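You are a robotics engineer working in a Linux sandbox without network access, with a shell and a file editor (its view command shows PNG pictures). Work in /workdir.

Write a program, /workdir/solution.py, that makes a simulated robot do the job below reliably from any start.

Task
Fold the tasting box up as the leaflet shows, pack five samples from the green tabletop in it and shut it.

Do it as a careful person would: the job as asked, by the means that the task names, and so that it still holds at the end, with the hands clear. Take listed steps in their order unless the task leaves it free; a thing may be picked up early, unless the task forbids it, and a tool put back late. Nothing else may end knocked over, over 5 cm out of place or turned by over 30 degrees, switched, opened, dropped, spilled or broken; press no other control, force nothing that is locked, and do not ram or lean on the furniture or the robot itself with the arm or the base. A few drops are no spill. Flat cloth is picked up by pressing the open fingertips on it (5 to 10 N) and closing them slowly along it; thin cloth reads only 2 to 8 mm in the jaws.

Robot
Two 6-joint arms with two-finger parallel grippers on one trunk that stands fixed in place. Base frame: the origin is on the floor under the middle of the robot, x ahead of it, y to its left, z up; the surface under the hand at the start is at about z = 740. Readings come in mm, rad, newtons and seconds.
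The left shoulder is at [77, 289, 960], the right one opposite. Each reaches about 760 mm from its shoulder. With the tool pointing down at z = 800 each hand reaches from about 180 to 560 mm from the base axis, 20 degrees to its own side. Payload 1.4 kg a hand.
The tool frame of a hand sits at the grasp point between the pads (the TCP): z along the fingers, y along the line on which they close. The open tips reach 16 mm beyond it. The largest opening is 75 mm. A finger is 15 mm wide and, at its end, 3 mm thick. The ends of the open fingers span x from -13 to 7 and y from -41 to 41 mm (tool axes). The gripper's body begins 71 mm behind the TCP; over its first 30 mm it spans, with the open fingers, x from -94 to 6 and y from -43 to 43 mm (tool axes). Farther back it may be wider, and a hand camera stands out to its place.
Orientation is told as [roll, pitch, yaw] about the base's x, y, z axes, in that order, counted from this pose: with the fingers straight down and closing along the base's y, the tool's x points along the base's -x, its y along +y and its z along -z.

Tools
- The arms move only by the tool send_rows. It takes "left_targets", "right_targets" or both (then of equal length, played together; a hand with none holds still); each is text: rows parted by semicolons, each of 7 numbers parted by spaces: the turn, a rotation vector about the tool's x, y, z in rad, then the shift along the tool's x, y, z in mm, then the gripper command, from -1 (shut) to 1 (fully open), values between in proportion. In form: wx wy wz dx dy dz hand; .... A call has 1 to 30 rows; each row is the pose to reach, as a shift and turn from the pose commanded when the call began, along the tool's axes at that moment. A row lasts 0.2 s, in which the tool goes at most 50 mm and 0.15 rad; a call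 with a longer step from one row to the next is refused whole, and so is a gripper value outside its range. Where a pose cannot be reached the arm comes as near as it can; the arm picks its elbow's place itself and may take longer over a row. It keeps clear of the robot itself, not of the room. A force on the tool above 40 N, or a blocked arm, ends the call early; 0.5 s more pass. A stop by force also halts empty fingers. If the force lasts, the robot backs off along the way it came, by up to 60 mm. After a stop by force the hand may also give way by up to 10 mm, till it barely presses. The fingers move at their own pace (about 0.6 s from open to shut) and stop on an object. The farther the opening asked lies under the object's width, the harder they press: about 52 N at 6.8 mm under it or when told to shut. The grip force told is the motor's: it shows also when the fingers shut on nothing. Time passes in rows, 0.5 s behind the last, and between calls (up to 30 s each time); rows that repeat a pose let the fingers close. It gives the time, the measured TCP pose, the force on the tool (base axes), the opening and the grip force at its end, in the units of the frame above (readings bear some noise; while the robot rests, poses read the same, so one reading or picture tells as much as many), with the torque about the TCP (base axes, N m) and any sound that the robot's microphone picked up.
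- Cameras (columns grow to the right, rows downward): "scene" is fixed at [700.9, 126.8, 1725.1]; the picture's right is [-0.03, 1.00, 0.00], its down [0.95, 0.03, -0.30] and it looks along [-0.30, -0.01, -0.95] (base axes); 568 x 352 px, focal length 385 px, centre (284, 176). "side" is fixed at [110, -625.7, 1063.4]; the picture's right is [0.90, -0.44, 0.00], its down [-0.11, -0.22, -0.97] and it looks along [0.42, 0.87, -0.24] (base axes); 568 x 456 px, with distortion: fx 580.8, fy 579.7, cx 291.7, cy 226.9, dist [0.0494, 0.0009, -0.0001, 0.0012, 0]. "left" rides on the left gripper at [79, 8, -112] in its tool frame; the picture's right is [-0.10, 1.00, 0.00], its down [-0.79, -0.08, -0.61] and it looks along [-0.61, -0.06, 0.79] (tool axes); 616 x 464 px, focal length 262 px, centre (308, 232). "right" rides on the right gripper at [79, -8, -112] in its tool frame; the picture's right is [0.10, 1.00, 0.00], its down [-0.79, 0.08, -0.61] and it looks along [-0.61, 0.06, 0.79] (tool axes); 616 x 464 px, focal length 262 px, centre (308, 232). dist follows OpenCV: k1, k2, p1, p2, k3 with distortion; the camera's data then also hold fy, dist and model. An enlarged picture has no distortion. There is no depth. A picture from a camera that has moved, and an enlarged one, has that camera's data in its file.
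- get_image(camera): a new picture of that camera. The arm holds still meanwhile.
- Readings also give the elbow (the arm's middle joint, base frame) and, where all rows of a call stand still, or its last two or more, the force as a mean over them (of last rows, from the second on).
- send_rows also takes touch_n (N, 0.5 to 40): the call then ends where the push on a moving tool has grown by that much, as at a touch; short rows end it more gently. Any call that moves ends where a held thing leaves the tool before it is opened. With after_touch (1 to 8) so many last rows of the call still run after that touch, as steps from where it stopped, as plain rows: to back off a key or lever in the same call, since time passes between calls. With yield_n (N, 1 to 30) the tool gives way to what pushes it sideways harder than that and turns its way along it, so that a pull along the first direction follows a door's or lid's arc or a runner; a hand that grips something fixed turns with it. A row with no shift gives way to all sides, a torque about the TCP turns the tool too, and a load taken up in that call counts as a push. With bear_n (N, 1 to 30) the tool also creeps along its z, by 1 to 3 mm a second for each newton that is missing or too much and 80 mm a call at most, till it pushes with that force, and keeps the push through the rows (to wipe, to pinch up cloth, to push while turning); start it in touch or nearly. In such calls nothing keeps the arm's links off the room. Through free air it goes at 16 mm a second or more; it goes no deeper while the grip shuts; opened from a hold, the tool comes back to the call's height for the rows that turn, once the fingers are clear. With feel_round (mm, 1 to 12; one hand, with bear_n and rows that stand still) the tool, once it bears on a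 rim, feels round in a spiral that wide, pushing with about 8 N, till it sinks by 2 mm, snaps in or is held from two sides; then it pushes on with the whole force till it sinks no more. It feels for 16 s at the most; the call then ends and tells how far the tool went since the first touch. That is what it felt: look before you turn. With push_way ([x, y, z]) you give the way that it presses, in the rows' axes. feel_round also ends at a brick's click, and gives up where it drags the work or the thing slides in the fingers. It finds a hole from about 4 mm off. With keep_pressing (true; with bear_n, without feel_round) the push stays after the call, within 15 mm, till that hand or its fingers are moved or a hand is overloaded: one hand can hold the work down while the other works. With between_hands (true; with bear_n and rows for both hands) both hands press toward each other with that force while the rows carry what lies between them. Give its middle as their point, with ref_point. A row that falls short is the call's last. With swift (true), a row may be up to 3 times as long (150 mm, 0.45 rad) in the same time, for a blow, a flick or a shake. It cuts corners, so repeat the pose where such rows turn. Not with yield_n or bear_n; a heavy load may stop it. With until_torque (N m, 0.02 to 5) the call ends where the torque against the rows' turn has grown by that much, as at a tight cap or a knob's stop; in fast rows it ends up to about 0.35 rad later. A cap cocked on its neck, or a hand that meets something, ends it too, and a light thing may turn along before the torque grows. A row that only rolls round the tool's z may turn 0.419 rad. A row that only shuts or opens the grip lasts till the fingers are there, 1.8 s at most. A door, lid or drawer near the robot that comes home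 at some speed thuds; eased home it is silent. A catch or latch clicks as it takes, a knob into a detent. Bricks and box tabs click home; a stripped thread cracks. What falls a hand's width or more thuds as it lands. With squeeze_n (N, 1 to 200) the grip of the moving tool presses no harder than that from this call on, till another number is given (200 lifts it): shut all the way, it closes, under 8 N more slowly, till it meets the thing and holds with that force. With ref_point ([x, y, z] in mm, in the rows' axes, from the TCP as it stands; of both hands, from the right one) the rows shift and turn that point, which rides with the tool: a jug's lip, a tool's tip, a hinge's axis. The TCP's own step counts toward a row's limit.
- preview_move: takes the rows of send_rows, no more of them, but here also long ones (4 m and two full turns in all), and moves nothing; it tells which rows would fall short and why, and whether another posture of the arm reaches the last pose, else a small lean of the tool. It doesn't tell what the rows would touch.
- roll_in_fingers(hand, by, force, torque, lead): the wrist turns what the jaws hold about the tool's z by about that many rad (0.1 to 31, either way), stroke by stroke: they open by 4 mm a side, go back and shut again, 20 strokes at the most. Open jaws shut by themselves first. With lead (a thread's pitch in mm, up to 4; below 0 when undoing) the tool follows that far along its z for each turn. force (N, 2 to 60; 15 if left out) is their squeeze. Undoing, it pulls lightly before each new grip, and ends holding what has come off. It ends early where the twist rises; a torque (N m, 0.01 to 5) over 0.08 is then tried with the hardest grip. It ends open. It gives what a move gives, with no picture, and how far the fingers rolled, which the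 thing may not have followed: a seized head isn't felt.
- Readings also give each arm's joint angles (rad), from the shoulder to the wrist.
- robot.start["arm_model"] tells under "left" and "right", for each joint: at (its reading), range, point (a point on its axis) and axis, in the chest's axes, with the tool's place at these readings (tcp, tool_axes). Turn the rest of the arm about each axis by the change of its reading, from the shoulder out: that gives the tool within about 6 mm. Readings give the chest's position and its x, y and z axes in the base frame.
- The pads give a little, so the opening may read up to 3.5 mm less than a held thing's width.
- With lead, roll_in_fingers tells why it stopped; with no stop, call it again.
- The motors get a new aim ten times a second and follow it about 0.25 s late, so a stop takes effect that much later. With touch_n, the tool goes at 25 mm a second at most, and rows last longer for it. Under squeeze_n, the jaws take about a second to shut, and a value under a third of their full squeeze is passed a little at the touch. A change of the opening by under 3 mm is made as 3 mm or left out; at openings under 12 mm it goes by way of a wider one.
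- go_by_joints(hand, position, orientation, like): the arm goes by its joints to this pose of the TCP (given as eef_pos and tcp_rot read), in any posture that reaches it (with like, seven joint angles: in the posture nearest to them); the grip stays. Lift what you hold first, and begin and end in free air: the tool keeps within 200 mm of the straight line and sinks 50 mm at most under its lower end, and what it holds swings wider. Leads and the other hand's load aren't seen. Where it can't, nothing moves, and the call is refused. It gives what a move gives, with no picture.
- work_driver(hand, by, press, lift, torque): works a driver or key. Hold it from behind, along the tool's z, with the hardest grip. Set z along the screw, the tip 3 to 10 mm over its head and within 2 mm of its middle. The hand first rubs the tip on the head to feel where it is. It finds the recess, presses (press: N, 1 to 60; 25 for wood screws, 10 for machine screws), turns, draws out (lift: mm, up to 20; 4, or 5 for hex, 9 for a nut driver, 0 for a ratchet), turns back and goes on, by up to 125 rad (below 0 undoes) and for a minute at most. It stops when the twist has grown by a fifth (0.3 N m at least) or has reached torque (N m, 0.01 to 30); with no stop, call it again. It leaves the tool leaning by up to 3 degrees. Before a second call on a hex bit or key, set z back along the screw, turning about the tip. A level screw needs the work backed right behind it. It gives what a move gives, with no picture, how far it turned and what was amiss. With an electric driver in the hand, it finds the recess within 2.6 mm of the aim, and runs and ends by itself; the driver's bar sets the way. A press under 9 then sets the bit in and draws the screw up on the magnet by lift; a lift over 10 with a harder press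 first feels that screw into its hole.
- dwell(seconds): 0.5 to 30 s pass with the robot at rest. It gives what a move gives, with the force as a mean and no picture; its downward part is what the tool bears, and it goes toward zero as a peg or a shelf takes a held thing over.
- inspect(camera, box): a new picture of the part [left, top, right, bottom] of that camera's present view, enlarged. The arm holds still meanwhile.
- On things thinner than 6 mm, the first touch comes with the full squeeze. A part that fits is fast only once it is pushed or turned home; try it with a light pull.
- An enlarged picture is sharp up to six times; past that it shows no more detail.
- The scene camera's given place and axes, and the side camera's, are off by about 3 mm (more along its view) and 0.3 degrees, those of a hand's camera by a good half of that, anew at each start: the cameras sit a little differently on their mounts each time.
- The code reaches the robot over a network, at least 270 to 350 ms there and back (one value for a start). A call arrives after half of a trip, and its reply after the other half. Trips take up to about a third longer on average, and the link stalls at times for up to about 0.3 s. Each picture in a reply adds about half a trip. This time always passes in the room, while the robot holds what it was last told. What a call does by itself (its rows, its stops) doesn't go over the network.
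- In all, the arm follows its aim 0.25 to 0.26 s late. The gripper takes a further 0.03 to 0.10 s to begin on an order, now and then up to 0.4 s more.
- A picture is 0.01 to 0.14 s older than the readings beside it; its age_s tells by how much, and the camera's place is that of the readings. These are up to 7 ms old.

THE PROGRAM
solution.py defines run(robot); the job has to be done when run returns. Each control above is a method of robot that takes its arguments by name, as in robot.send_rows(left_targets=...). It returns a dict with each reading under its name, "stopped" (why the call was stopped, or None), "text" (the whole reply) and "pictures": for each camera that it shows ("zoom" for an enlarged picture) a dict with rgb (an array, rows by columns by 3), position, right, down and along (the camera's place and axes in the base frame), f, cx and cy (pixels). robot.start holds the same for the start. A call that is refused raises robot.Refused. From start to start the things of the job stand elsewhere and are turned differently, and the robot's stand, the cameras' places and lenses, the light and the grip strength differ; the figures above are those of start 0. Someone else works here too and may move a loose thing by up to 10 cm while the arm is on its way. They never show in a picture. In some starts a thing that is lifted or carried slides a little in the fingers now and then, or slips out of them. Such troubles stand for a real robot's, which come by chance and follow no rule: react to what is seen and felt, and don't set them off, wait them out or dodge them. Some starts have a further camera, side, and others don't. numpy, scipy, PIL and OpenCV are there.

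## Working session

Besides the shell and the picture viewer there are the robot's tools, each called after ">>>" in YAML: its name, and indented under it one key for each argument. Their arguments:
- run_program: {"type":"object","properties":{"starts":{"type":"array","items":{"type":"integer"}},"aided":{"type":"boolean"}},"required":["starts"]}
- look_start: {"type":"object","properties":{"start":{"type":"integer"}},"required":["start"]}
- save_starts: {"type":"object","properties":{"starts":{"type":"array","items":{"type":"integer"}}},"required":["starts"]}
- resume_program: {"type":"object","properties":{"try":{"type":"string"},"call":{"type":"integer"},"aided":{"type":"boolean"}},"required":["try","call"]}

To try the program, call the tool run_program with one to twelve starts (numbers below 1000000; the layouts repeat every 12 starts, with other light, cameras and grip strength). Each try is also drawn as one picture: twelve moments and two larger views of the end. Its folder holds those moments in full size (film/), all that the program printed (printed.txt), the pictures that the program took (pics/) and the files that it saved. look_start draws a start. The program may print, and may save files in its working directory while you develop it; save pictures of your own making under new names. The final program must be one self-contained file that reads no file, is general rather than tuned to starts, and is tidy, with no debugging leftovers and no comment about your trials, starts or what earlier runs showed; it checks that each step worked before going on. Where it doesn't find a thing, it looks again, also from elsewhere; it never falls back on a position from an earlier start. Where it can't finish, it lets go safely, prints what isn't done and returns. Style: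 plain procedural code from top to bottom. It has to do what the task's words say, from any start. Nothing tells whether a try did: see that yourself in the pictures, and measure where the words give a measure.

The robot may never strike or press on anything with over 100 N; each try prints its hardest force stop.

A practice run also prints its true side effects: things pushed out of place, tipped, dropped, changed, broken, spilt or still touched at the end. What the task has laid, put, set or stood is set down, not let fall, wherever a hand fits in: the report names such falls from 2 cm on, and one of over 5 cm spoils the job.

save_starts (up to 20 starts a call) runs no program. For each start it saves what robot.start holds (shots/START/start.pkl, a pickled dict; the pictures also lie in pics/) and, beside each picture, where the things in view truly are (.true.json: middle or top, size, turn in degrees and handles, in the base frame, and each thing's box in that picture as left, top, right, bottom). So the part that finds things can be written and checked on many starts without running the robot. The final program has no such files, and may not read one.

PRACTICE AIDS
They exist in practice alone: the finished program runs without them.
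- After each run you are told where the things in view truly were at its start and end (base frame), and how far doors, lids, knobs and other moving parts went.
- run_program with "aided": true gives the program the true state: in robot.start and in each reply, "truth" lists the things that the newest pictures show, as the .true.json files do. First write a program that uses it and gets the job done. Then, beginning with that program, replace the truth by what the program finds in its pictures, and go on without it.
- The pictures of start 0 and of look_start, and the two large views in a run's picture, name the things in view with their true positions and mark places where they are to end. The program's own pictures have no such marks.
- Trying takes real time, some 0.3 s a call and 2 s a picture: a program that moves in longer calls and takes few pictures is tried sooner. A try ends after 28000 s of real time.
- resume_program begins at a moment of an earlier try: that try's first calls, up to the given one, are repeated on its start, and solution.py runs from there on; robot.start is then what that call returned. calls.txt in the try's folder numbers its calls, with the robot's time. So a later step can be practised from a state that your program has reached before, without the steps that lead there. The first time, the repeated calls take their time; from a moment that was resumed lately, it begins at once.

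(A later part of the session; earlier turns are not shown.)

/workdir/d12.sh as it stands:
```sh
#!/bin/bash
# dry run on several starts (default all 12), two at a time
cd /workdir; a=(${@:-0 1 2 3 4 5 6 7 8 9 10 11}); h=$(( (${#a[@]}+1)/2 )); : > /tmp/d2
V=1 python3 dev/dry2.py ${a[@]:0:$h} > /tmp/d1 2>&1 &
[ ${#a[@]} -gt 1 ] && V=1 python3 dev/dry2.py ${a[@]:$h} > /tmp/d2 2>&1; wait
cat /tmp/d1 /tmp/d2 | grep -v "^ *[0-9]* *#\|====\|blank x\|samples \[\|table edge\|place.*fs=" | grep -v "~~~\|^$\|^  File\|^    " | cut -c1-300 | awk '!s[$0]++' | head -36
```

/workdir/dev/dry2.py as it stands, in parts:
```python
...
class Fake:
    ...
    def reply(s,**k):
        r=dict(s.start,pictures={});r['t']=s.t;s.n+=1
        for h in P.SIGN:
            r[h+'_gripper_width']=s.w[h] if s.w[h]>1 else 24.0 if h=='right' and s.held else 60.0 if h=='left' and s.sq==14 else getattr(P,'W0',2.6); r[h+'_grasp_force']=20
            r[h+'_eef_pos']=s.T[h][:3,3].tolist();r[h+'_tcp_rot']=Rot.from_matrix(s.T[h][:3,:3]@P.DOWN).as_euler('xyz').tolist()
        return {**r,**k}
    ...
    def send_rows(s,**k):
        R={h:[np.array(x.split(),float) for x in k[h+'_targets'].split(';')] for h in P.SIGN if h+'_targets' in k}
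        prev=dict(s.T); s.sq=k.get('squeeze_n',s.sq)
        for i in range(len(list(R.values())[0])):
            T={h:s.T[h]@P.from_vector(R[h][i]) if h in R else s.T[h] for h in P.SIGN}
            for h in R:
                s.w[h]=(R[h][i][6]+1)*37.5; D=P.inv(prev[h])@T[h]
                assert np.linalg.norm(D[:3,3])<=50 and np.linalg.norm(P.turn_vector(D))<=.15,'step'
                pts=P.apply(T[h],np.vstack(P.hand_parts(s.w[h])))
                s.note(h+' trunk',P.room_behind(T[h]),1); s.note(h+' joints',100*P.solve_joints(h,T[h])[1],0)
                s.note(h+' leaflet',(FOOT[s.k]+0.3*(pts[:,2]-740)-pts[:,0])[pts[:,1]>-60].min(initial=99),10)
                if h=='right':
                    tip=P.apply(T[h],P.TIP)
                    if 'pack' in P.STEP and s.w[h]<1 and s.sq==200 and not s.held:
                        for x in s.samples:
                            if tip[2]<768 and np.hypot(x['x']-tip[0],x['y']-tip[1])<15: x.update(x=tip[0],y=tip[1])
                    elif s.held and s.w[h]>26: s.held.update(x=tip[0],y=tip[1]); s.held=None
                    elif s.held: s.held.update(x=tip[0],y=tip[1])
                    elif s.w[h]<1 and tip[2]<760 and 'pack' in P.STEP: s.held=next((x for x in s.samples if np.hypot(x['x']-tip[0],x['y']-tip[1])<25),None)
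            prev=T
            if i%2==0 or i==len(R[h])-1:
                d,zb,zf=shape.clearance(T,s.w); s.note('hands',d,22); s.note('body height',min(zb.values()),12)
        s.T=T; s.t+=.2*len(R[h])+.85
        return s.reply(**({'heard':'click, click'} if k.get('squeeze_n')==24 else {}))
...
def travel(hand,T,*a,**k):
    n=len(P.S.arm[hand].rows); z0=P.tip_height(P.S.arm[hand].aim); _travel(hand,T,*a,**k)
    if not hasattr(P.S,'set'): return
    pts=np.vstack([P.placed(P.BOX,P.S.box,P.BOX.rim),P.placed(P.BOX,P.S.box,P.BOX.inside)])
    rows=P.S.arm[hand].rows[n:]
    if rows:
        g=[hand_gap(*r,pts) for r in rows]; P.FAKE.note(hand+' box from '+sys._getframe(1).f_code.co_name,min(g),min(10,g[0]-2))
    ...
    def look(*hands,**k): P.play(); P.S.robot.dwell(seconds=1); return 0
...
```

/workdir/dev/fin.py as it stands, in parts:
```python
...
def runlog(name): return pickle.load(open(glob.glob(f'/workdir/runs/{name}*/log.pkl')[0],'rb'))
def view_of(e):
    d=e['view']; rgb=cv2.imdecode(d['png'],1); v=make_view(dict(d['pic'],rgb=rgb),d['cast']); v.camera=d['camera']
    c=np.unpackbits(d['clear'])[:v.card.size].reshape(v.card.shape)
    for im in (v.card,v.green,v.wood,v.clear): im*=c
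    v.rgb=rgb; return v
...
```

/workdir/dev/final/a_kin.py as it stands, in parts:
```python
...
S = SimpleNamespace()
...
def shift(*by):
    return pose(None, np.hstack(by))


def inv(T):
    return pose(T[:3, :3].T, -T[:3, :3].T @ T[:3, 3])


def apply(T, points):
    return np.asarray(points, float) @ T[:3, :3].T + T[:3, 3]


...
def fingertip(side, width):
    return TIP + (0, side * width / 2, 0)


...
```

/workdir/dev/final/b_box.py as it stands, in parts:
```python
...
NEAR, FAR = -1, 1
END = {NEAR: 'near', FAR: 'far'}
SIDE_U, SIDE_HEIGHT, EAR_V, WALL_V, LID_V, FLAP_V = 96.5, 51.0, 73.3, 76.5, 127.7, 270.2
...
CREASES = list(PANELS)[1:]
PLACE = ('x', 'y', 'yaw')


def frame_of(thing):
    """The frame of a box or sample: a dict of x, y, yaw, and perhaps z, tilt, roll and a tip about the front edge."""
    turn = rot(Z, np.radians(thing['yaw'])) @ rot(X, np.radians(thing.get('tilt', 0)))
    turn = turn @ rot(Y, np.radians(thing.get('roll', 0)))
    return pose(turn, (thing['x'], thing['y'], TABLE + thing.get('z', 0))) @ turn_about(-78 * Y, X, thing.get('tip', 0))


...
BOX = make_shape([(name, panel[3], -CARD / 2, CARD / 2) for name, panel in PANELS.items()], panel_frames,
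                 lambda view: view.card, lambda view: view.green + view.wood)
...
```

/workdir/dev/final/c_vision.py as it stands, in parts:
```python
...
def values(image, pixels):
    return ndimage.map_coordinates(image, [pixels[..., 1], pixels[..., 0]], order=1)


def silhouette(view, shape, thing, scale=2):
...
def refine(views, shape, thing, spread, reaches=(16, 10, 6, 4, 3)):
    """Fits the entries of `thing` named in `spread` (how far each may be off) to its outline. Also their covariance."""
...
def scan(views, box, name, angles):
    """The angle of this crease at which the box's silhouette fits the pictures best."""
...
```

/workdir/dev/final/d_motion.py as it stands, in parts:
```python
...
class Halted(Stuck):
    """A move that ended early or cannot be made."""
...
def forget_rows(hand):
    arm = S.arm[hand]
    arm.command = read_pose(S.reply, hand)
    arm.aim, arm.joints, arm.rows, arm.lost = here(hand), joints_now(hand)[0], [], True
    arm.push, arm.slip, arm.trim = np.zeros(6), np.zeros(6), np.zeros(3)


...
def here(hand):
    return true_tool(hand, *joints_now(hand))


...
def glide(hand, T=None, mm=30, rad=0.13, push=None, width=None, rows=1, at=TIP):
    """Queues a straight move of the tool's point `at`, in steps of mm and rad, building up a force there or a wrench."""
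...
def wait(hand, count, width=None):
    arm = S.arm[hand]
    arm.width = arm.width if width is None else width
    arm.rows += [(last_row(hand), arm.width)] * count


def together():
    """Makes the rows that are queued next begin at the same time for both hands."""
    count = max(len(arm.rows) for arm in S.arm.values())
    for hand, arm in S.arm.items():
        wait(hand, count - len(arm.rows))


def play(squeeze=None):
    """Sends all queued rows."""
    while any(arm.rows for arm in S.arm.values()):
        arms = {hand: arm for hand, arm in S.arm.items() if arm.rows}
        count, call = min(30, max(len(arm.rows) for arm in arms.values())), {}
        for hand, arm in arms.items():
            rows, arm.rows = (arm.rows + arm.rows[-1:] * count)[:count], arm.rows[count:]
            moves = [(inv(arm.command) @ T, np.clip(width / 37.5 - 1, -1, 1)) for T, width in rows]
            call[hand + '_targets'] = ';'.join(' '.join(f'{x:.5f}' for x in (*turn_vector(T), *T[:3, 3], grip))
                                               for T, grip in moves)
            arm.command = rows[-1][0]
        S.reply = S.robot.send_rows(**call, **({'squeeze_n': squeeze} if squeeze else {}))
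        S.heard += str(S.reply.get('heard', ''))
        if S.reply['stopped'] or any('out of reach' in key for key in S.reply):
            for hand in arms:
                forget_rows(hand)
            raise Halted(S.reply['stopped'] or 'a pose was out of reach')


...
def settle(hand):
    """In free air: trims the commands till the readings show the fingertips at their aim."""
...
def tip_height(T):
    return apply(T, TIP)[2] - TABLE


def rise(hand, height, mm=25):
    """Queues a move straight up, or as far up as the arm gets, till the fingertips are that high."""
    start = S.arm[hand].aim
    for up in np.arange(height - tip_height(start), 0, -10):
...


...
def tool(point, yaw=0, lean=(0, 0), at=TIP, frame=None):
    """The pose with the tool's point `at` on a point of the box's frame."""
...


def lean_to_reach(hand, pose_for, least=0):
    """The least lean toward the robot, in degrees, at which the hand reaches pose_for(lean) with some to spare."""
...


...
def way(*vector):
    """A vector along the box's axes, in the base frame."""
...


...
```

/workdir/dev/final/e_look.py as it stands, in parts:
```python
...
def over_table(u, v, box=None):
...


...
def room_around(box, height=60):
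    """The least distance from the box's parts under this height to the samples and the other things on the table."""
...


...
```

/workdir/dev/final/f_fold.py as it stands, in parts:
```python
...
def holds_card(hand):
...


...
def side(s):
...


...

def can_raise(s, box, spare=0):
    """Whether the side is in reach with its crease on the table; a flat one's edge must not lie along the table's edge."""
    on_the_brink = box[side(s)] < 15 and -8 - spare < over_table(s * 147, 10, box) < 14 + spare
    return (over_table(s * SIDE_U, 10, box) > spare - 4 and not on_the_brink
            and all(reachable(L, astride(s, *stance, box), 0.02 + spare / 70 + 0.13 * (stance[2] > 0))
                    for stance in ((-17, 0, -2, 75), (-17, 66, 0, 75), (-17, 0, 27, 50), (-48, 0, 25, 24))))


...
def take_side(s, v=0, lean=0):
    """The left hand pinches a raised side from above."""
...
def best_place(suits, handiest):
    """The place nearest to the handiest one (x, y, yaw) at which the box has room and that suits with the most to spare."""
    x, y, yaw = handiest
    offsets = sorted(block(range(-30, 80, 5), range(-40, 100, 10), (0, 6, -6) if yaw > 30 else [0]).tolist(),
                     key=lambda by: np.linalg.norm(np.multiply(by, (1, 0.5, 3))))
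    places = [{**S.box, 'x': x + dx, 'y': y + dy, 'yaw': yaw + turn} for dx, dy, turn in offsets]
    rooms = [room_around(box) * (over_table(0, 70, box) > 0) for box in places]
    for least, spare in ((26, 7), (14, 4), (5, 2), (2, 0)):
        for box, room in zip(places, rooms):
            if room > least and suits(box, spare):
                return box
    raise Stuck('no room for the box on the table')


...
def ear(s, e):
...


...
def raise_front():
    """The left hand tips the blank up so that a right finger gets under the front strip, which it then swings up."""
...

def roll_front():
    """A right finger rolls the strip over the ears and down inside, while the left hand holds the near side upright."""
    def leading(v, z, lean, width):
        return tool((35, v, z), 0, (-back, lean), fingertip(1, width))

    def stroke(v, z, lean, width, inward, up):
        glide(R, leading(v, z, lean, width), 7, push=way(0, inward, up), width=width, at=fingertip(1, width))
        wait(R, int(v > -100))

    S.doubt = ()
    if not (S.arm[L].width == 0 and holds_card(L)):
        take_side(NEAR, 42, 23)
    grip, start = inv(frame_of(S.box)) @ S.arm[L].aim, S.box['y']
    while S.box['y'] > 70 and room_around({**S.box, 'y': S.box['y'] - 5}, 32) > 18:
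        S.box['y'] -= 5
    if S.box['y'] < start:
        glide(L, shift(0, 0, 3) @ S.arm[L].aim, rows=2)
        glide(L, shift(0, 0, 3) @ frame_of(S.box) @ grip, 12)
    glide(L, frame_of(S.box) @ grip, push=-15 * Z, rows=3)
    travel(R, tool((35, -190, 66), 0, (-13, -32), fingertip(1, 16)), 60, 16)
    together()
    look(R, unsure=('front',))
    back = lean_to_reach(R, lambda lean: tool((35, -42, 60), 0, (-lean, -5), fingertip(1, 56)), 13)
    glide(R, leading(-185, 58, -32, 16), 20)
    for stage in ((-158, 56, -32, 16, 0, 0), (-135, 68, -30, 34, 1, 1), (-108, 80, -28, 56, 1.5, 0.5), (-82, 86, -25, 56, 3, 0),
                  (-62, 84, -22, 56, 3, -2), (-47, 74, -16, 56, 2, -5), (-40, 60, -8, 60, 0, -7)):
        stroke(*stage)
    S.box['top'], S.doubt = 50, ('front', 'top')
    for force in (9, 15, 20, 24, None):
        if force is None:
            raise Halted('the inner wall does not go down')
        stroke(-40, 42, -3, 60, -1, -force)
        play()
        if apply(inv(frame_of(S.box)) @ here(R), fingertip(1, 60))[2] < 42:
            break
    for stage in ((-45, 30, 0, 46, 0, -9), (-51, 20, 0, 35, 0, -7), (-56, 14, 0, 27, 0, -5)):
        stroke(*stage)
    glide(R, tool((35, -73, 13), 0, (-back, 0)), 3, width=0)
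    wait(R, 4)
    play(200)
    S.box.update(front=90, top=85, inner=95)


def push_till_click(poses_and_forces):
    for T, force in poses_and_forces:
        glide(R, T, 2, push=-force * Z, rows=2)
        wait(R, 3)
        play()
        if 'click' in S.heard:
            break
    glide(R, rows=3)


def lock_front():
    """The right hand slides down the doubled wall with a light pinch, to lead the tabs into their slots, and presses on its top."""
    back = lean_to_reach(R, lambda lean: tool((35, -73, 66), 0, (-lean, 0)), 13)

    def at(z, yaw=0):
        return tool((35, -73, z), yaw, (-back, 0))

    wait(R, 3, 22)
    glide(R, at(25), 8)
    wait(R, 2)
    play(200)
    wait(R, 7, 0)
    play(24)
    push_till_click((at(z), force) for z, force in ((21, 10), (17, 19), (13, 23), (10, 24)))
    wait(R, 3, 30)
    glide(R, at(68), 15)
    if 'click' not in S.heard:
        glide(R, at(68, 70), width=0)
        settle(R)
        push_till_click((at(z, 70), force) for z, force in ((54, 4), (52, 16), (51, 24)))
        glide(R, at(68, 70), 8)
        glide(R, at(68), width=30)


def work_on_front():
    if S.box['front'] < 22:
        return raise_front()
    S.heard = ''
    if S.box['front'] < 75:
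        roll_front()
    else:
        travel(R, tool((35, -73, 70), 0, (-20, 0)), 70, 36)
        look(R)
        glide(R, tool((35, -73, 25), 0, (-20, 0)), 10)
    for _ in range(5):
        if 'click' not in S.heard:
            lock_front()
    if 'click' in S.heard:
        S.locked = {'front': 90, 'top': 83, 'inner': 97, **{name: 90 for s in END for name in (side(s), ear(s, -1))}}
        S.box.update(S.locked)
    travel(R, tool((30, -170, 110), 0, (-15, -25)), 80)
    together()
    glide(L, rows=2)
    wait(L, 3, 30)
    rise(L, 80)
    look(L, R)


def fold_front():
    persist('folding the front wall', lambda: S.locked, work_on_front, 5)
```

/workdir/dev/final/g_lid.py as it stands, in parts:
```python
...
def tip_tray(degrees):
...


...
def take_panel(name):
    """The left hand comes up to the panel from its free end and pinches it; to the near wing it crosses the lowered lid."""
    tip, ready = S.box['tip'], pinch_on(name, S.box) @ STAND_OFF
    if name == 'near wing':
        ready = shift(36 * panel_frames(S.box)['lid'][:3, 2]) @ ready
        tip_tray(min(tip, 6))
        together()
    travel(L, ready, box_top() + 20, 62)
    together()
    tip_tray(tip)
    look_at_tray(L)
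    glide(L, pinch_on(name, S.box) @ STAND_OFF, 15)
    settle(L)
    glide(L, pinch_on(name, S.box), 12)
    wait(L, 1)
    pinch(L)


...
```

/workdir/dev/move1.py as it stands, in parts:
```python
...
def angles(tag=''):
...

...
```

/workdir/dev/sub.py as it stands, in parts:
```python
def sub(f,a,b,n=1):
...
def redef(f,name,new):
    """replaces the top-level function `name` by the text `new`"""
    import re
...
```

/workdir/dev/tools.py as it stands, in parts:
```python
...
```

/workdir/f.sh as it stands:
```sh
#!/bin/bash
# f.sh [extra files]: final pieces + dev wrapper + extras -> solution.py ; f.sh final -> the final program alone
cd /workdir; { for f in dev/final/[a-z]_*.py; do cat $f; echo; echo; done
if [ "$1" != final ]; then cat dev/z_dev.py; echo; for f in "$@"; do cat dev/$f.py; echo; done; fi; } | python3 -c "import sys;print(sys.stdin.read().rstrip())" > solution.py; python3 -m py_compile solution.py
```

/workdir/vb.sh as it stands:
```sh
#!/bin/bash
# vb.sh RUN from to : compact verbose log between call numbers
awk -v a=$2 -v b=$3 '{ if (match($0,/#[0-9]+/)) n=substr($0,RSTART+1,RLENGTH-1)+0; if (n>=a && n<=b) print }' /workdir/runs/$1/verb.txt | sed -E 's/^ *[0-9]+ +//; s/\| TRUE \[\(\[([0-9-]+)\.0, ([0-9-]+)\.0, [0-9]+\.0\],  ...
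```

```bash
cd /workdir && cat > /tmp/e1.py <<'E'
exec(open('/workdir/dev/sub.py').read())
sub('d',"            for hand in arms:\n                forget_rows(hand)","            for hand in S.arm if S.reply['stopped'] else arms:\n                forget_rows(hand)")
sub('g',"tip_tray(min(tip, 6))","tip_tray(max(0, tip - 17))")
sub('g',"shift(36 * panel_frames","shift(25 * panel_frames")
sub('f','''def can_raise(s, box, spare=0):''','''def stands_safe(box, spare=0):
    """Whether the blank's centre of gravity lies well within the tabletop."""
    return over_table(0, 65, box) > 34 + 4 * spare


def can_raise(s, box, spare=0):''')
sub('f',"return (over_table(s * SIDE_U, 10, box) > spare - 4 and not on_the_brink","return (stands_safe(box, spare) and over_table(s * SIDE_U, 10, box) > spare - 4 and not on_the_brink")
sub('f',"room_around(box) * (over_table(0, 70, box) > 0) for box","room_around(box) * stands_safe(box) for box")
redef('f','roll_front','''def roll_front():
    """A right finger rolls the strip over the ears and down inside, while the left hand holds the near side upright."""
    def leading(v, z, lean, width):
        return tool((35, v, z), 0, (-back, lean), fingertip(1, width))

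    def stroke(v, z, lean, width, inward, up):
        glide(R, leading(v, z, lean, width), 7, push=way(0, inward, up), width=width, at=fingertip(1, width))
        wait(R, int(v > -100))

    S.doubt = ('front',)
    if not (S.arm[L].width == 0 and holds_card(L)):
        take_side(NEAR, 42, 23)
    grip, start = inv(frame_of(S.box)) @ S.arm[L].aim, S.box['y']
    while S.box['y'] > 70 and room_around({**S.box, 'y': S.box['y'] - 5}, 32) > 18:
        S.box['y'] -= 5
    if S.box['y'] < start:
        glide(L, shift(0, 0, 3) @ S.arm[L].aim, rows=2)
        glide(L, shift(0, 0, 3) @ frame_of(S.box) @ grip, 12)
    glide(L, frame_of(S.box) @ grip, push=-15 * Z, rows=3)
    travel(R, tool((35, -190, 66), 0, (-13, -32), fingertip(1, 16)), 80, 16)
    together()
    look(R, unsure=S.doubt)
    back = lean_to_reach(R, lambda lean: tool((35, -42, 60), 0, (-lean, -5), fingertip(1, 56)), 13)
    if S.box['inner'] < 30:
        stages = ((-185, 58, -32, 16, 0, 0), (-158, 56, -32, 16, 0, 0), (-135, 68, -30, 34, 1, 1), (-108, 80, -28, 56, 1.5, 0.5),
                  (-82, 86, -25, 56, 3, 0), (-62, 84, -22, 56, 3, -2), (-47, 74, -16, 56, 2, -5), (-40, 60, -8, 60, 0, -7))
    else:
        stages = ((-140, 75, -36, 75, 0, 0), (-70, 71, -36, 75, 2, 0), (-34, 70, -36, 60, 4, 0), (-38, 56, -20, 52, 3, -4))
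    for stage in stages:
        stroke(*stage)
    S.box['top'] = 50
    for force in (9, 15, 20, 24):
        stroke(-40, 42, -3, 60, -1, -force)
        play()
        if apply(inv(frame_of(S.box)) @ here(R), fingertip(1, 60))[2] < 42:
            break
    else:
        raise Halted('the inner wall does not go down')
    for stage in ((-45, 30, 0, 46, 0, -9), (-51, 20, 0, 35, 0, -7), (-56, 14, 0, 27, 0, -5)):
        stroke(*stage)
    glide(R, on_front(16), 3, width=0)
    wait(R, 4)
    play(200)
    S.box.update(front=90, top=70, inner=105)
''')
redef('f','push_till_click','''def on_front(z, yaw=0):
    back = lean_to_reach(R, lambda lean: tool((35, -73, 66), 0, (-lean, 0)), 13)
    return tool((35, -73, z), yaw, (-back, 0))


def lead_tabs_in():
    """Pinches the doubled wall, which sets the tabs over their slots, and pushes down while the pinch slackens and slips."""
    wait(R, 3, 22)
    glide(R, on_front(28), 8)
    wait(R, 2)
    wait(R, 4, 0)
    play(200)
    glide(R, on_front(18), 2, push=-22 * Z, rows=6)
    for squeeze in (32, 24, 17, 12):
        wait(R, 5)
        play(squeeze)
        if 'click' in S.heard or tip_height(here(R)) < -5:
            break
    glide(R, on_front(12), rows=3)
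''')
redef('f','lock_front','''def press_tabs_home():
    glide(R, on_front(68, 70), width=0)
    settle(R)
    for z, force in ((54, 4), (52, 16), (51, 23)):
        if 'click' not in S.heard:
            glide(R, on_front(z, 70), 2, push=-force * Z, rows=2)
            wait(R, 3)
            play()
    glide(R, on_front(68, 70), 8, rows=3)
''')
redef('f','work_on_front','''def work_on_front():
    if S.box['front'] < 22:
        return raise_front()
    S.heard, S.doubt = '', ('front',)
    if S.box['front'] < 75:
        roll_front()
    else:
        travel(R, on_front(70), 70, 36)
        look(R)
        glide(R, on_front(28), 10)
    for _ in range(2):
        if 'click' not in S.heard:
            lead_tabs_in()
    wait(R, 3, 30)
    glide(R, on_front(72), 15)
    if 'click' not in S.heard:
        look(R, unsure=S.doubt)
        if S.box['front'] < 75:
            return S.box.update(top=50, inner=61)
        press_tabs_home()
    if 'click' in S.heard:
        S.locked = {'front': 90, 'top': 83, 'inner': 97, **{name: 90 for s in END for name in (side(s), ear(s, -1))}}
        S.box.update(S.locked)
    travel(R, tool((30, -170, 110), 0, (-15, -25)), 80, 30)
    together()
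    glide(L, rows=2)
    wait(L, 3, 30)
    rise(L, 80)
    look(L, R)
''')
sub('f',"work_on_front, 5)","work_on_front, 7)")
E
python3 /tmp/e1.py; grep -n "def look(" -A32 dev/final/e_look.py; cat > dev/x.py <<'E'
LAST='raise_back_wall'
E
./f.sh x; sed -i "s/s.note('hands',d,22)/s.note('hands',d,48 if 'wing' in P.STEP else 22)/" dev/dry2.py; ./f.sh; ./d12.sh 3 5 8 7
```

```text
78:def look(*hands, unsure=()):
79-    """Finds the box anew, by the scene camera and these hands' cameras; the creases in `unsure` may have any angle."""
80-    views = [take(hand) for hand in hands]
81-    for attempt in range(3):
82-        if attempt == 2:
83-            let_go()
84-            for hand in SIGN:
85-                park(hand)
86-            views = []
87-        views.append(take('scene', surroundings(BOX, S.box, 130 if attempt else 30)))
88-        box = search(views, BOX, S.box, 130 * attempt, 40 * attempt) if attempt else S.box
89-        free = [name for name in CREASES + ['tip'] if (box[name] > 1 or name in S.doubt) and name not in S.locked]
90-        spread = dict(dict.fromkeys(free, 4), x=12, y=12, yaw=5)
91-        box = refine(views, BOX, box, spread, (16, 10, 6))[0]
92-        for name in unsure:
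93-            box[name] = scan(views, box, name, np.arange(0, 101, 5))
94-            spread[name] = 8
95-        box = refine(views, BOX, box, spread, (8, 5, 3))[0]
96-        if borne_out(views, BOX, box, 60):
97-            moved, S.box = distance(box, S.box), box
98-            return moved
99-    raise Stuck('the box was lost from sight')
100-
101-
102-# ---------------------------------------------------------------- the table and what lies on it
103-
104-MAP = np.stack(np.meshgrid(np.arange(150, 850, 2.0), np.arange(-520, 560, 2.0), indexing='ij'), -1)
105-
106-
107-def from_above(view, image, z):
108-    """An image of the view as a map of the plane at this height over the table."""
109-    pixels = project(view, np.dstack([MAP, np.full(MAP.shape[:2], TABLE + z)])).astype(np.float32)
110-    return cv2.remap(image.astype(np.float32), pixels[..., 0], pixels[..., 1], cv2.INTER_LINEAR)
reached END rs#4 tei#91 ff#127 rbw#144 fwaf#164 ps#199 sl#240 wall 27
== start 3 time 752 calls 256 pics 6 cpu 27 {}
   5 place x=425 y=210 yaw=16 room 28
reached END rs#4 tei#92 ff#128 rbw#145 fwaf#165 ps#200 sl#241 wall 25
== start 5 time 754 calls 257 pics 6 cpu 25 {}
   5 place x=425 y=160 yaw=20 room 126
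reached END rs#4 tei#92 ff#128 rbw#144 fwaf#164 ps#199 sl#236 wall 24
== start 8 time 734 calls 252 pics 5 cpu 24 {}
   5 place x=395 y=160 yaw=-5 room 70
reached END rs#4 tei#87 ff#118 rbw#134 fwaf#154 ps#189 sl#226 wall 22
== start 7 time 711 calls 242 pics 5 cpu 22 {('turn_ears_in', 'right leaflet'): (6, 89)}
```

```bash
cd /workdir && cat > dev/x.py <<'E'
LAST='raise_back_wall'
_lt=lead_tabs_in; _c=[0]
def lead_tabs_in():
    _c[0]+=1
    if _c[0]>2: _lt()
E
./f.sh x
```

```text
(no output)
```

>>> resume_program:
  try: "056_start19"
  call: 233
  aided: true

```text
start 19: the program ran to its end; ended at 659 s after 27 calls; force stops 1, the hardest at 40 N; side effects: none; picture: runs/057_start19/film.png
truly, at the start (base frame, mm): tasting box middle [348.0, 45.0, 741.0], turned -21.0 degrees; sample middle [540.0, -226.0, 751.0], turned -100.0 degrees; tasting box inside top [349.0, 47.0, 743.0], turned -21.0 degrees; sample middle [423.0, -194.0, 751.0], turned -61.0 degrees; sample middle [256.0, -227.0, 751.0], turned -97.0 degrees; sample middle [516.0, -102.0, 751.0], turned -88.0 degrees; sample middle [323.0, -228.0, 751.0], turned -91.0 degrees; tasting box left front ear middle [198.0, -8.0, 741.0], turned to -0.0 degrees (shut 90.0, open 0.0); tasting box front wall middle [312.0, -51.0, 741.0], turned to -0.0 degrees (shut 90.0, open 0.0); tasting box left side middle [234.0, 88.0, 741.0], turned to -0.0 degrees (shut 90.0, open 0.0); tasting box wall top middle [302.0, -78.0, 741.0], turned to 0.0 degrees (shut 90.0, open 0.0); tasting box inner wall middle [292.0, -104.0, 741.0], turned to 0.0 degrees (shut 90.0, open 0.0); salver middle [350.0, -398.0, 750.0], turned -90.0 degrees; tasting box left back ear middle [270.0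, 183.0, 741.0], turned to 0.0 degrees (shut 90.0, open 0.0); tasting box back wall middle [384.0, 141.0, 741.0], turned to 0.0 degrees (shut 90.0, open 0.0); tasting box right front ear middle [426.0, -94.0, 741.0], turned to -0.0 degrees (shut 90.0, open 0.0)
truly, at the end (base frame, mm): tasting box middle [410.0, 65.0, 741.0], turned 1.0 degrees; sample middle [540.0, -226.0, 751.0], turned -100.0 degrees; tasting box inside top [410.0, 67.0, 743.0], turned 1.0 degrees; sample middle [423.0, -194.0, 751.0], turned -61.0 degrees; sample middle [256.0, -227.0, 751.0], turned -97.0 degrees; sample middle [516.0, -102.0, 751.0], turned -88.0 degrees; sample middle [323.0, -228.0, 751.0], turned -91.0 degrees; tasting box left back ear middle [340.0, 140.0, 768.0], turned to 83.2 degrees (shut 90.0, open 0.0); tasting box left side middle [313.0, 63.0, 767.0], turned to 89.0 degrees (shut 90.0, open 0.0); tasting box wall top middle [412.0, -8.0, 793.0], turned to 80.5 degrees (shut 90.0, open 0.0); tasting box front wall middle [412.0, -12.0, 767.0], turned to 89.5 degrees (shut 90.0, open 0.0); tasting box inner wall middle [412.0, -4.0, 769.0], turned to 98.5 degrees (shut 90.0, open 0.0); tasting box back wall middle [408.0, 168.0, 741.0], turned to 0.0 degrees (shut 90.0, open 0.0); tasting box right front ear middle [480.0, -7.0, 768.0], turned to 89.6 degrees (shut 90.0, open 0.0); tasting box left front ear middle [344.0, -9.0, 768.0], turned to 89.6 degrees (shut 90.0, open 0.0); tasting box left lid wing middle [295.0, 265.0, 742.0], turned to 0.1 degrees (shut 90.0, open 0.0)
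truly, parts that move: tasting box left front ear turns from 90 (shut) to 0 (open) degrees: -0 at the start, -0.6 to 146.7 on the way, 89.6 at the end; tasting box front wall turns from 90 (shut) to 0 (open) degrees: -0 at the start, -1.2 to 90.5 on the way, 89.5 at the end; tasting box left side turns from 90 (shut) to 0 (open) degrees: -0 at the start, -0 to 121.8 on the way, 89 at the end; tasting box wall top turns from 90 (shut) to 0 (open) degrees: 0 at the start, -0.2 to 96.9 on the way, 80.5 at the end; tasting box inner wall turns from 90 (shut) to 0 (open) degrees: 0 at the start, -0.5 to 108.7 on the way, 98.5 at the end; tasting box left back ear turns from 90 (shut) to 0 (open) degrees: 0 at the start, -1.4 to 148 on the way, 83.2 at the end; tasting box back wall turns from 90 (shut) to 0 (open) degrees: 0 at the start, -0.8 to 0.4 on the way, 0 at the end; tasting box right front ear turns from 90 (shut) to 0 (open) degrees: -0 at the start, -2.2 to 140.3 on the way, 89.6 at the end
restored 056_start19 fold_front
reached raise_back_wall ff#233 rbw#260 wall 151
```

```bash
cd /workdir && W=400 ./vb.sh 057_start19 244 260 | sed -E 's/ (ns|fs|nbe|fbe|nfe|ffe)=[0-9]+//g' | cut -c1-130
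```

```text
#245 look r moved 7: front=42 x=401 y=66 yaw=1 |409,66,1 iw=1 wt=1 fw=40
#247 roll_front r[26 -76 33] e[-9 -6 -7] F[-5 -5 8] w60 N1 |410,66,1 wt=97 fw=90 iw=32
#248 roll_front r[23 -72 8] e[-12 1 -8] F[7 7 -3] w8.4 N60 |410,65,1 fw=90 iw=109 wt=72
#249 work_on_front r[27 -72 67] e[-8 1 -5] F[-1 0 -4] w30.4 N0 |410,65,1 wt=76 iw=103 fw=90
#251 look r moved 2: front=92 top=70 inner=105 x=403 y=66 yaw=1 |410,65,1 wt=76 iw=103 fw=90
#252 settle r[29 -71 62] e[-6 2 -6] F[7 6 -1] w0 N41 |410,65,1 wt=77 iw=102 fw=90
#253 settle r[35 -71 73] e[0 2 5] F[-8 -6 -1] w0 N42 |410,65,1 wt=77 iw=102 fw=90
#254 settle r[34 -73 67] e[-1 0 -1] F[-1 1 2] w0 N42 |410,65,1 wt=77 iw=102 fw=90
#255 press_tabs_home r[30 -76 52] e[-5 -3 -2] F[0 4 8] w0 N42 |410,65,1 wt=79 iw=100 fw=90
#256 send_rows {'heard': 'click, click'}
#256 press_tabs_home r[28 -75 50] e[-7 -2 -2] F[2 2 18] w0 N42 |410,65,1 wt=80 iw=99 fw=90
#257 work_on_front l[-100 47 80] e[1 3 0] F[1 0 -4] w30 N0 r[26 -168 106] e[-4 2 -4] F[7 2 0] w30 N0 |410,65,1 wt=80 fw=90 iw=98
#260 look l r moved 2: front=90 top=83 inner=97 x=403 y=68 yaw=1 |410,65,1 wt=80 fw=90 iw=98
==== #260 raise_back_wall
```

```bash
cd /workdir && cat > dev/x.py <<'E'
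LAST='raise_back_wall'
_lt=lead_tabs_in; _c=[0,0]; _of=on_front
def lead_tabs_in():
    _c[0]+=1
    if _c[0]>2: _lt()
def on_front(z,yaw=0):
    if z==16 and not _c[1]: _c[1]=1; z=36
    return _of(z,yaw)
E
./f.sh x
```

```text
(no output)
```

>>> resume_program:
  try: "056_start19"
  call: 233
  aided: true

```text
start 19: the program ran to its end; ended at 794 s after 83 calls; force stops 0; side effects: none; picture: runs/058_start19/film.png
truly, at the start (base frame, mm): tasting box middle [348.0, 45.0, 741.0], turned -21.0 degrees; sample middle [540.0, -226.0, 751.0], turned -100.0 degrees; tasting box inside top [349.0, 47.0, 743.0], turned -21.0 degrees; sample middle [423.0, -194.0, 751.0], turned -61.0 degrees; sample middle [256.0, -227.0, 751.0], turned -97.0 degrees; sample middle [516.0, -102.0, 751.0], turned -88.0 degrees; sample middle [323.0, -228.0, 751.0], turned -91.0 degrees; tasting box left front ear middle [198.0, -8.0, 741.0], turned to -0.0 degrees (shut 90.0, open 0.0); tasting box front wall middle [312.0, -51.0, 741.0], turned to -0.0 degrees (shut 90.0, open 0.0); tasting box left side middle [234.0, 88.0, 741.0], turned to -0.0 degrees (shut 90.0, open 0.0); tasting box wall top middle [302.0, -78.0, 741.0], turned to 0.0 degrees (shut 90.0, open 0.0); tasting box inner wall middle [292.0, -104.0, 741.0], turned to 0.0 degrees (shut 90.0, open 0.0); salver middle [350.0, -398.0, 750.0], turned -90.0 degrees; tasting box left back ear middle [270.0, 183.0, 741.0], turned to 0.0 degrees (shut 90.0, open 0.0); tasting box back wall middle [384.0, 141.0, 741.0], turned to 0.0 degrees (shut 90.0, open 0.0); tasting box right front ear middle [426.0, -94.0, 741.0], turned to -0.0 degrees (shut 90.0, open 0.0)
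truly, at the end (base frame, mm): tasting box middle [427.0, 124.0, 742.0], turned 6.0 degrees; sample middle [540.0, -226.0, 751.0], turned -100.0 degrees; tasting box inside top [427.0, 126.0, 743.0], turned 6.0 degrees; sample middle [423.0, -194.0, 751.0], turned -61.0 degrees; sample middle [256.0, -227.0, 751.0], turned -97.0 degrees; sample middle [516.0, -102.0, 751.0], turned -88.0 degrees; sample middle [323.0, -228.0, 751.0], turned -91.0 degrees; tasting box left back ear middle [342.0, 192.0, 775.0], turned to 83.3 degrees (shut 90.0, open 0.0); tasting box left side middle [323.0, 113.0, 766.0], turned to 71.4 degrees (shut 90.0, open 0.0); tasting box inner wall middle [441.0, -12.0, 781.0], turned to 50.0 degrees (shut 90.0, open 0.0); tasting box back wall middle [417.0, 226.0, 742.0], turned to 0.0 degrees (shut 90.0, open 0.0); tasting box left front ear middle [358.0, 37.0, 775.0], turned to 77.2 degrees (shut 90.0, open 0.0); tasting box wall top middle [441.0, -5.0, 755.0], turned to 15.8 degrees (shut 90.0, open 0.0); tasting box left lid wing middle [296.0, 314.0, 742.0], turned to 0.3 degrees (shut 90.0, open 0.0); tasting box front wall middle [438.0, 23.0, 747.0], turned to 12.9 degrees (shut 90.0, open 0.0); tasting box right back ear middle [493.0, 208.0, 772.0], turned to 82.5 degrees (shut 90.0, open 0.0)
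truly, parts that move: tasting box left front ear turns from 90 (shut) to 0 (open) degrees: -0 at the start, -0 to 90 on the way, 77.2 at the end; tasting box front wall turns from 90 (shut) to 0 (open) degrees: -0 at the start, -0.2 to 90.5 on the way, 12.9 at the end; tasting box left side turns from 90 (shut) to 0 (open) degrees: -0 at the start, -0 to 90.9 on the way, 71.4 at the end; tasting box wall top turns from 90 (shut) to 0 (open) degrees: 0 at the start, 0 to 97.8 on the way, 15.8 at the end; tasting box inner wall turns from 90 (shut) to 0 (open) degrees: 0 at the start, 0 to 109.4 on the way, 50 at the end; tasting box left back ear turns from 90 (shut) to 0 (open) degrees: 0 at the start, 0 to 87.7 on the way, 83.3 at the end; tasting box back wall turns from 90 (shut) to 0 (open) degrees: 0 at the start, -0.9 to 0.6 on the way, 0 at the end; tasting box right front ear turns from 90 (shut) to 0 (open) degrees: -0 at the start, -0 to 100.2 on the way, 77.3 at the end
restored 057_start19 fold_front
STUCK in fold_front folding the front wall ff#233
```

```bash
cd /workdir && W=400 ./vb.sh 058_start19 247 290 | sed -E 's/ (ns|fs|nbe|fbe|nfe|ffe)=[0-9]+//g' | cut -c1-130
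```

```text
#247 roll_front r[25 -73 32] e[-10 -3 -8] F[-5 -3 8] w60 N0 |406,61,1 wt=98 fw=90 iw=31
#248 roll_front r[24 -71 13] e[-11 2 -23] F[4 5 -11] w8.4 N60 |407,60,1 fw=90 iw=109 wt=71
#249 work_on_front r[27 -72 69] e[-8 1 -3] F[-2 -1 -4] w30.4 N0 |407,60,1 wt=70 iw=109 fw=90
#251 look r moved 2: front=92 top=70 inner=105 x=400 y=61 yaw=1 |407,60,1 wt=70 iw=109 fw=90
#252 settle r[28 -71 61] e[-7 2 -7] F[8 7 -1] w0 N42 |407,60,1 wt=70 iw=108 fw=90
#253 settle r[35 -72 72] e[0 1 4] F[-8 -5 0] w0 N42 |407,60,1 wt=70 iw=108 fw=90
#254 settle r[35 -72 69] e[0 1 1] F[0 1 3] w0 N42 |407,60,1 wt=70 iw=108 fw=90
#255 press_tabs_home r[31 -74 56] e[-4 -1 2] F[0 1 8] w0 N42 |407,60,1 iw=63 wt=51 fw=53
#256 press_tabs_home r[30 -73 52] e[-5 0 0] F[2 3 20] w0 N42 |407,60,1 iw=64 wt=51 fw=53
#257 press_tabs_home r[29 -73 47] e[-6 0 -4] F[-1 1 23] w0 N42 |407,60,1 iw=68 wt=52 fw=53
#258 work_on_front l[-97 47 82] e[1 3 2] F[-1 0 -4] w30 N0 r[27 -167 106] e[-3 3 -4] F[7 2 0] w30 N0 |410,60,2 wt=49 iw=60 fw=50
#261 look l r moved 3: front=75 top=64 inner=105 x=402 y=60 yaw=2 |410,60,2 wt=49 iw=60 fw=50
#262 work_on_front r[23 -66 67] e[-12 7 -3] F[-9 -7 -1] w36 N0 |410,60,2 iw=60 wt=49 fw=50
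#264 look r moved 1: front=56 top=65 inner=105 x=402 y=60 yaw=2 |410,60,2 iw=60 wt=49 fw=50
#265 lead_tabs_in r[31 -80 39] e[-4 -7 11] F[-3 -4 9] w1.8 N60 |413,106,2 iw=60 wt=32
#266 lead_tabs_in r[25 -82 26] e[-10 -9 8] F[1 -1 28] w2 N31 |413,106,2 iw=92
#267 lead_tabs_in r[25 -81 26] e[-10 -8 8] F[1 -1 29] w2.2 N25 |413,106,2 iw=93
#268 lead_tabs_in r[25 -81 26] e[-10 -8 8] F[1 -2 28] w2.4 N20 |413,106,2 iw=93
#269 lead_tabs_in r[25 -80 8] e[-10 -7 -10] F[1 0 22] w2.8 N14 |412,107,2 iw=92
#270 lead_tabs_in r[27 -73 26] e[-8 0 -2] F[0 -1 0] w2 N60 |411,114,2 iw=61 wt=17 fw=13
#271 lead_tabs_in r[22 -75 8] e[-13 -2 -10] F[2 0 21] w2.2 N32 |410,115,1 iw=90
#272 lead_tabs_in r[22 -75 8] e[-13 -2 -10] F[2 0 22] w2.4 N25 |410,115,1 iw=90
#273 lead_tabs_in r[22 -75 8] e[-13 -2 -10] F[2 1 21] w2.4 N19 |410,115,1 iw=90
#274 lead_tabs_in r[23 -74 7] e[-12 -1 -11] F[2 1 20] w2.8 N14 |410,115,1 iw=90
#275 work_on_front r[28 -72 68] e[-7 1 -4] F[0 0 -4] w29.6 N0 |409,120,1 iw=63 wt=16 fw=12
#278 look r moved 61: front=11 top=65 inner=105 x=401 y=120 yaw=1 |409,120,1 iw=63 wt=16 fw=12
#279 take_side l[-103 43 71] e[-1 1 1] F[5 -3 -1] w50 N0 |409,120,1 iw=63 wt=16 fw=12
#281 look l moved 0: front=13 top=40 inner=52 x=401 y=120 yaw=1 |409,120,1 iw=63 wt=16 fw=12
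#282 pinch l[-100 42 17] e[-4 0 2] F[-7 -1 4] w2 N60 |404,118,2 iw=63 wt=16 fw=10
#285 raise_front l[-93 46 17] e[3 4 2] F[2 2 18] w2 N60 r[28 -198 95] e[-7 0 -7] F[0 0 -3] w74.8 N0 |411,122,2 iw=50 wt=16 fw=12
#287 look r moved 3: front=11 top=26 inner=43 x=403 y=122 yaw=2 |411,122,2 iw=50 wt=16 fw=12
#288 take_side l[-96 42 71] e[7 0 1] F[6 -1 -1] w50.2 N0 |416,121,3 iw=50 wt=16 fw=13
#290 look l moved 5: front=12 top=26 inner=43 x=408 y=122 yaw=3 |416,121,3 iw=50 wt=16 fw=13
```

```bash
cd /workdir && sed -n 1,77p dev/final/e_look.py | grep -n "def scan" -A14; grep -n "^def " dev/final/c_vision.py; sed -n '/^def refine/,$p' dev/final/c_vision.py
```

```text
3:def ramp(x, low, high):
7:def log_colours(rgb):
12:def colour_cast(rgb):
25:def camera_pose(picture):
30:def make_view(picture, cast):
49:def project(view, points):
55:def on_plane(view, pixels, z):
61:def blank_out(view, parts, margin):
73:def values(image, pixels):
77:def silhouette(view, shape, thing, scale=2):
95:def outline_points(view, shape, thing):
111:def find_edges(view, shape, thing, reach):
130:def refine(views, shape, thing, spread, reaches=(16, 10, 6, 4, 3)):
155:def agreement(views, shape, thing):
168:def search(views, shape, thing, mm, degrees):
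189:def scan(views, box, name, angles):
def refine(views, shape, thing, spread, reaches=(16, 10, 6, 4, 3)):
    """Fits the entries of `thing` named in `spread` (how far each may be off) to its outline. Also their covariance."""
    names, thing = list(spread), dict(thing)
    prior, weights = np.array([thing.get(name, 0.0) for name in names]), 1 / np.array(list(spread.values())) ** 2
    x = prior.copy()
    for reach in reaches:
        edges = [find_edges(view, shape, thing, reach) for view in views]

        def misses(x):
            guess = {**thing, **dict(zip(names, x))}
            return np.concatenate([((project(view, placed(shape, guess, rim)) - goals) * normals).sum(1)
                                   for view, (rim, normals, goals) in zip(views, edges)])

        miss = misses(x)
        J = np.array([(misses(x + 0.01 * step) - miss) / 0.01 for step in np.eye(len(x))]).T
        change = np.zeros(len(x))
        for scale in np.geomspace(reach, max(0.7, reach / 5), 6):
            w = 0.25 / (1 + ((miss + J @ change) / scale) ** 2) ** 2
            information = J.T @ (w[:, None] * J) + np.diag(weights)
            change = -np.linalg.solve(information, J.T @ (w * miss) + weights * (x - prior))
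        x = x + change
        thing.update(zip(names, x.tolist()))
    return thing, np.linalg.inv(information)


def agreement(views, shape, thing):
    """How many points of the outline the pictures bear out, and how many they contradict."""
    good = bad = 0
    for view in views:
        rim, pixels, normals = outline_points(view, shape, thing)
        own, ground = shape.is_thing(view), shape.is_ground(view)
        across = normals * np.clip(3.5 * view.f / apply(inv(view.camera), placed(shape, thing, rim))[:, 2:], 3.5, 8)
        within, beyond = pixels - across, pixels + across
        good += ((values(own, within) > 0.5) & (values(ground, beyond) > 0.5)).sum()
        bad += np.maximum(values(ground, within) > 0.5, 0.4 * (values(view.card, beyond) > 0.5) * (shape is BOX)).sum()
    return int(good), int(bad)


def search(views, shape, thing, mm, degrees):
    """The place within that distance and turn at which the thing covers most of its colour and least of the ground."""
    evidence = [ndimage.uniform_filter(shape.is_thing(view) - 1.5 * shape.is_ground(view), 5) for view in views]
    thing = dict(thing)
    while True:
        count = int(np.clip(mm / 12, 4, 20))
        grid = np.stack(np.meshgrid(*[np.linspace(-mm, mm, 2 * count + 1)] * 2, [0]), -1).reshape(-1, 3)
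        best = []
        for yaw in thing['yaw'] + np.linspace(-degrees, degrees, 2 * int(np.clip(degrees / 6, 3, 30)) + 1):
            points = placed(shape, {**thing, 'yaw': yaw}, shape.inside)[None] + grid[:, None]
            score = sum(values(e, project(view, points)).sum(1) for view, e in zip(views, evidence))
            score -= np.linalg.norm(grid, axis=1) / 50 + abs(yaw - thing['yaw']) / 20
            best.append((score.max(), yaw, *grid[score.argmax()]))
        _, thing['yaw'], dx, dy, _ = max(best)
        thing['x'] += dx
        thing['y'] += dy
        if mm < 25:
            return thing
        mm, degrees = 20, 6


def scan(views, box, name, angles):
    """The angle of this crease at which the box's silhouette fits the pictures best."""
    evidence = [cv2.resize(view.card - view.green - view.wood, None, fx=0.5, fy=0.5, interpolation=cv2.INTER_AREA)
                for view in views]

    def score(angle):
        masks = [silhouette(view, BOX, {**box, name: angle}, 0.5) for view in views]
        covered = sum((e[:len(m), :m.shape[1]] * m).sum() for e, m in zip(evidence, masks))
        return covered - abs(angle - box.get(name, 0)) / 2

    return float(max(angles, key=score))
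```

```bash
cd /workdir && cat > /tmp/e1.py <<'E'
exec(open('/workdir/dev/sub.py').read())
redef('c','scan','''def scan(views, box, name):
    """The angle of this crease (for the front wall, of its three creases) at which the box fits the pictures best."""
    evidence = [cv2.resize(view.card - view.green - view.wood, None, fx=0.5, fy=0.5, interpolation=cv2.INTER_AREA)
                for view in views]

    def score(angles):
        masks = [silhouette(view, BOX, {**box, **angles}, 0.5) for view in views]
        covered = sum((e[:len(m), :m.shape[1]] * m).sum() for e, m in zip(evidence, masks))
        return covered - abs(angles[name] - box.get(name, 0)) / 2

    return max(FRONT_SHAPES if name == 'front' else [{name: angle} for angle in range(0, 101, 5)], key=score)
''')
sub('e','''            box[name] = scan(views, box, name, np.arange(0, 101, 5))
            spread[name] = 8
''','''            angles = scan(views, box, name)
            box.update(angles)
            spread.update(dict.fromkeys(angles, 8))
''')
sub('b',"PLACE = ('x', 'y', 'yaw')\n","""PLACE = ('x', 'y', 'yaw')
FRONT_SHAPES = [dict(zip(('front', 'top', 'inner'), angles)) for angles in (
    (0, 0, 0), (14, 0, 0), (27, 0, 0), (40, 0, 0), (41, 28, 0), (41, 54, 0), (45, 52, 30), (52, 50, 61), (90, 74, 105))]
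""")
sub('f',"    S.box['top'] = 50\n","")
sub('f',"S.doubt = ('front',)\n    if not (S.arm[L].width","if not (S.arm[L].width")
sub('f','''        look(R)
        glide(R, on_front(28), 10)
''','''        look(R, unsure=S.doubt)
        if S.box['front'] < 75:
            return
        glide(R, on_front(28), 10)
''')
sub('f',"            return S.box.update(top=50, inner=61)\n","            return\n")
sub('f','''    rise(L, 80)
    look(L, R)
''','''    rise(L, 80)
    look(L, R, unsure=() if S.locked else S.doubt)
''')
E
python3 /tmp/e1.py; grep -n "scan(" dev/final/*.py; cat > /tmp/t1.py <<'E'
exec(open('/workdir/dev/fin.py').read())
S.locked={}
for run,n in (('058_start19',251),('058_start19',261),('058_start19',264),('056_start19',267),('055_start3',280),('055_start3',284),('058_start19',245),('055_start7',263),('055_start7',267),('056_start17',244)):
    G=runlog(run)['log']; i=[k for k,e in enumerate(G) if e['n']==n][0]; views=[]; j=i
    while 'view' in G[j]: views.append(view_of(G[j])); j-=1
    t={x['name'][12:]:round(x['now']) for x in (G[j]['r'].get('truth') or []) if 'now' in x}
    box={**G[i]['box'],'front':70,'top':70,'inner':80}; a=scan(views,box,'front'); box.update(a)
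    b=refine(views,BOX,box,{**dict.fromkeys(a,8),'x':12,'y':12,'yaw':5},(8,5,3))[0]
    print(run,n,len(views),list(a.values()),[round(b[k]) for k in a],[t.get(k) for k in ('front wall','wall top','inner wall')])
E
python3 /tmp/t1.py
```

```text
dev/final/c_vision.py:189:def scan(views, box, name):
dev/final/e_look.py:93:            angles = scan(views, box, name)
058_start19 251 2 [90, 74, 105] [92, 74, 105] [90, 70, 109]
058_start19 261 3 [52, 50, 61] [51, 55, 62] [50, 49, 60]
058_start19 264 2 [52, 50, 61] [56, 49, 61] [50, 49, 60]
056_start19 267 1 [52, 50, 61] [53, 50, 61] [51, 49, 60]
055_start3 280 1 [52, 50, 61] [54, 50, 61] [53, 56, 2]
055_start3 284 2 [45, 52, 30] [45, 50, 30] [48, 54, 1]
058_start19 245 2 [40, 0, 0] [43, -1, -1] [39, 1, 1]
055_start7 263 1 [90, 74, 105] [93, 74, 105] [90, 75, 104]
055_start7 267 2 [90, 74, 105] [90, 74, 105] [90, 75, 104]
056_start17 244 2 [40, 0, 0] [40, -1, 0] [38, 1, 1]
```

```bash
cd /workdir && cat > /tmp/e1.py <<'E'
exec(open('/workdir/dev/sub.py').read())
sub('b',"(45, 52, 30), ","")
sub('c',"    return max(FRONT_SHAPES if name == 'front' else [{name: angle} for angle in range(0, 101, 5)], key=score)","""    shapes = [shape for shape in FRONT_SHAPES if (shape['inner'] > 30) == (box['inner'] > 30)]
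    return max(shapes if name == 'front' else [{name: angle} for angle in range(0, 101, 5)], key=score)""")
sub('f',"        raise Halted('the inner wall does not go down')\n","        raise Halted('the inner wall does not go down')\n    S.box.update(FRONT_SHAPES[-1])\n")
sub('f',"    play(200)\n    S.box.update(front=90, top=70, inner=105)\n","    play(200)\n")
E
python3 /tmp/e1.py; cat > dev/x.py <<'E'
LAST='raise_back_wall'
_lt=lead_tabs_in; _c=[0,0]; _of=on_front
def lead_tabs_in():
    _c[0]+=1
    if _c[0]>2: _lt()
def on_front(z,yaw=0):
    return _of(38 if z==16 else z,yaw)
E
./f.sh x
```

```text
(no output)
```

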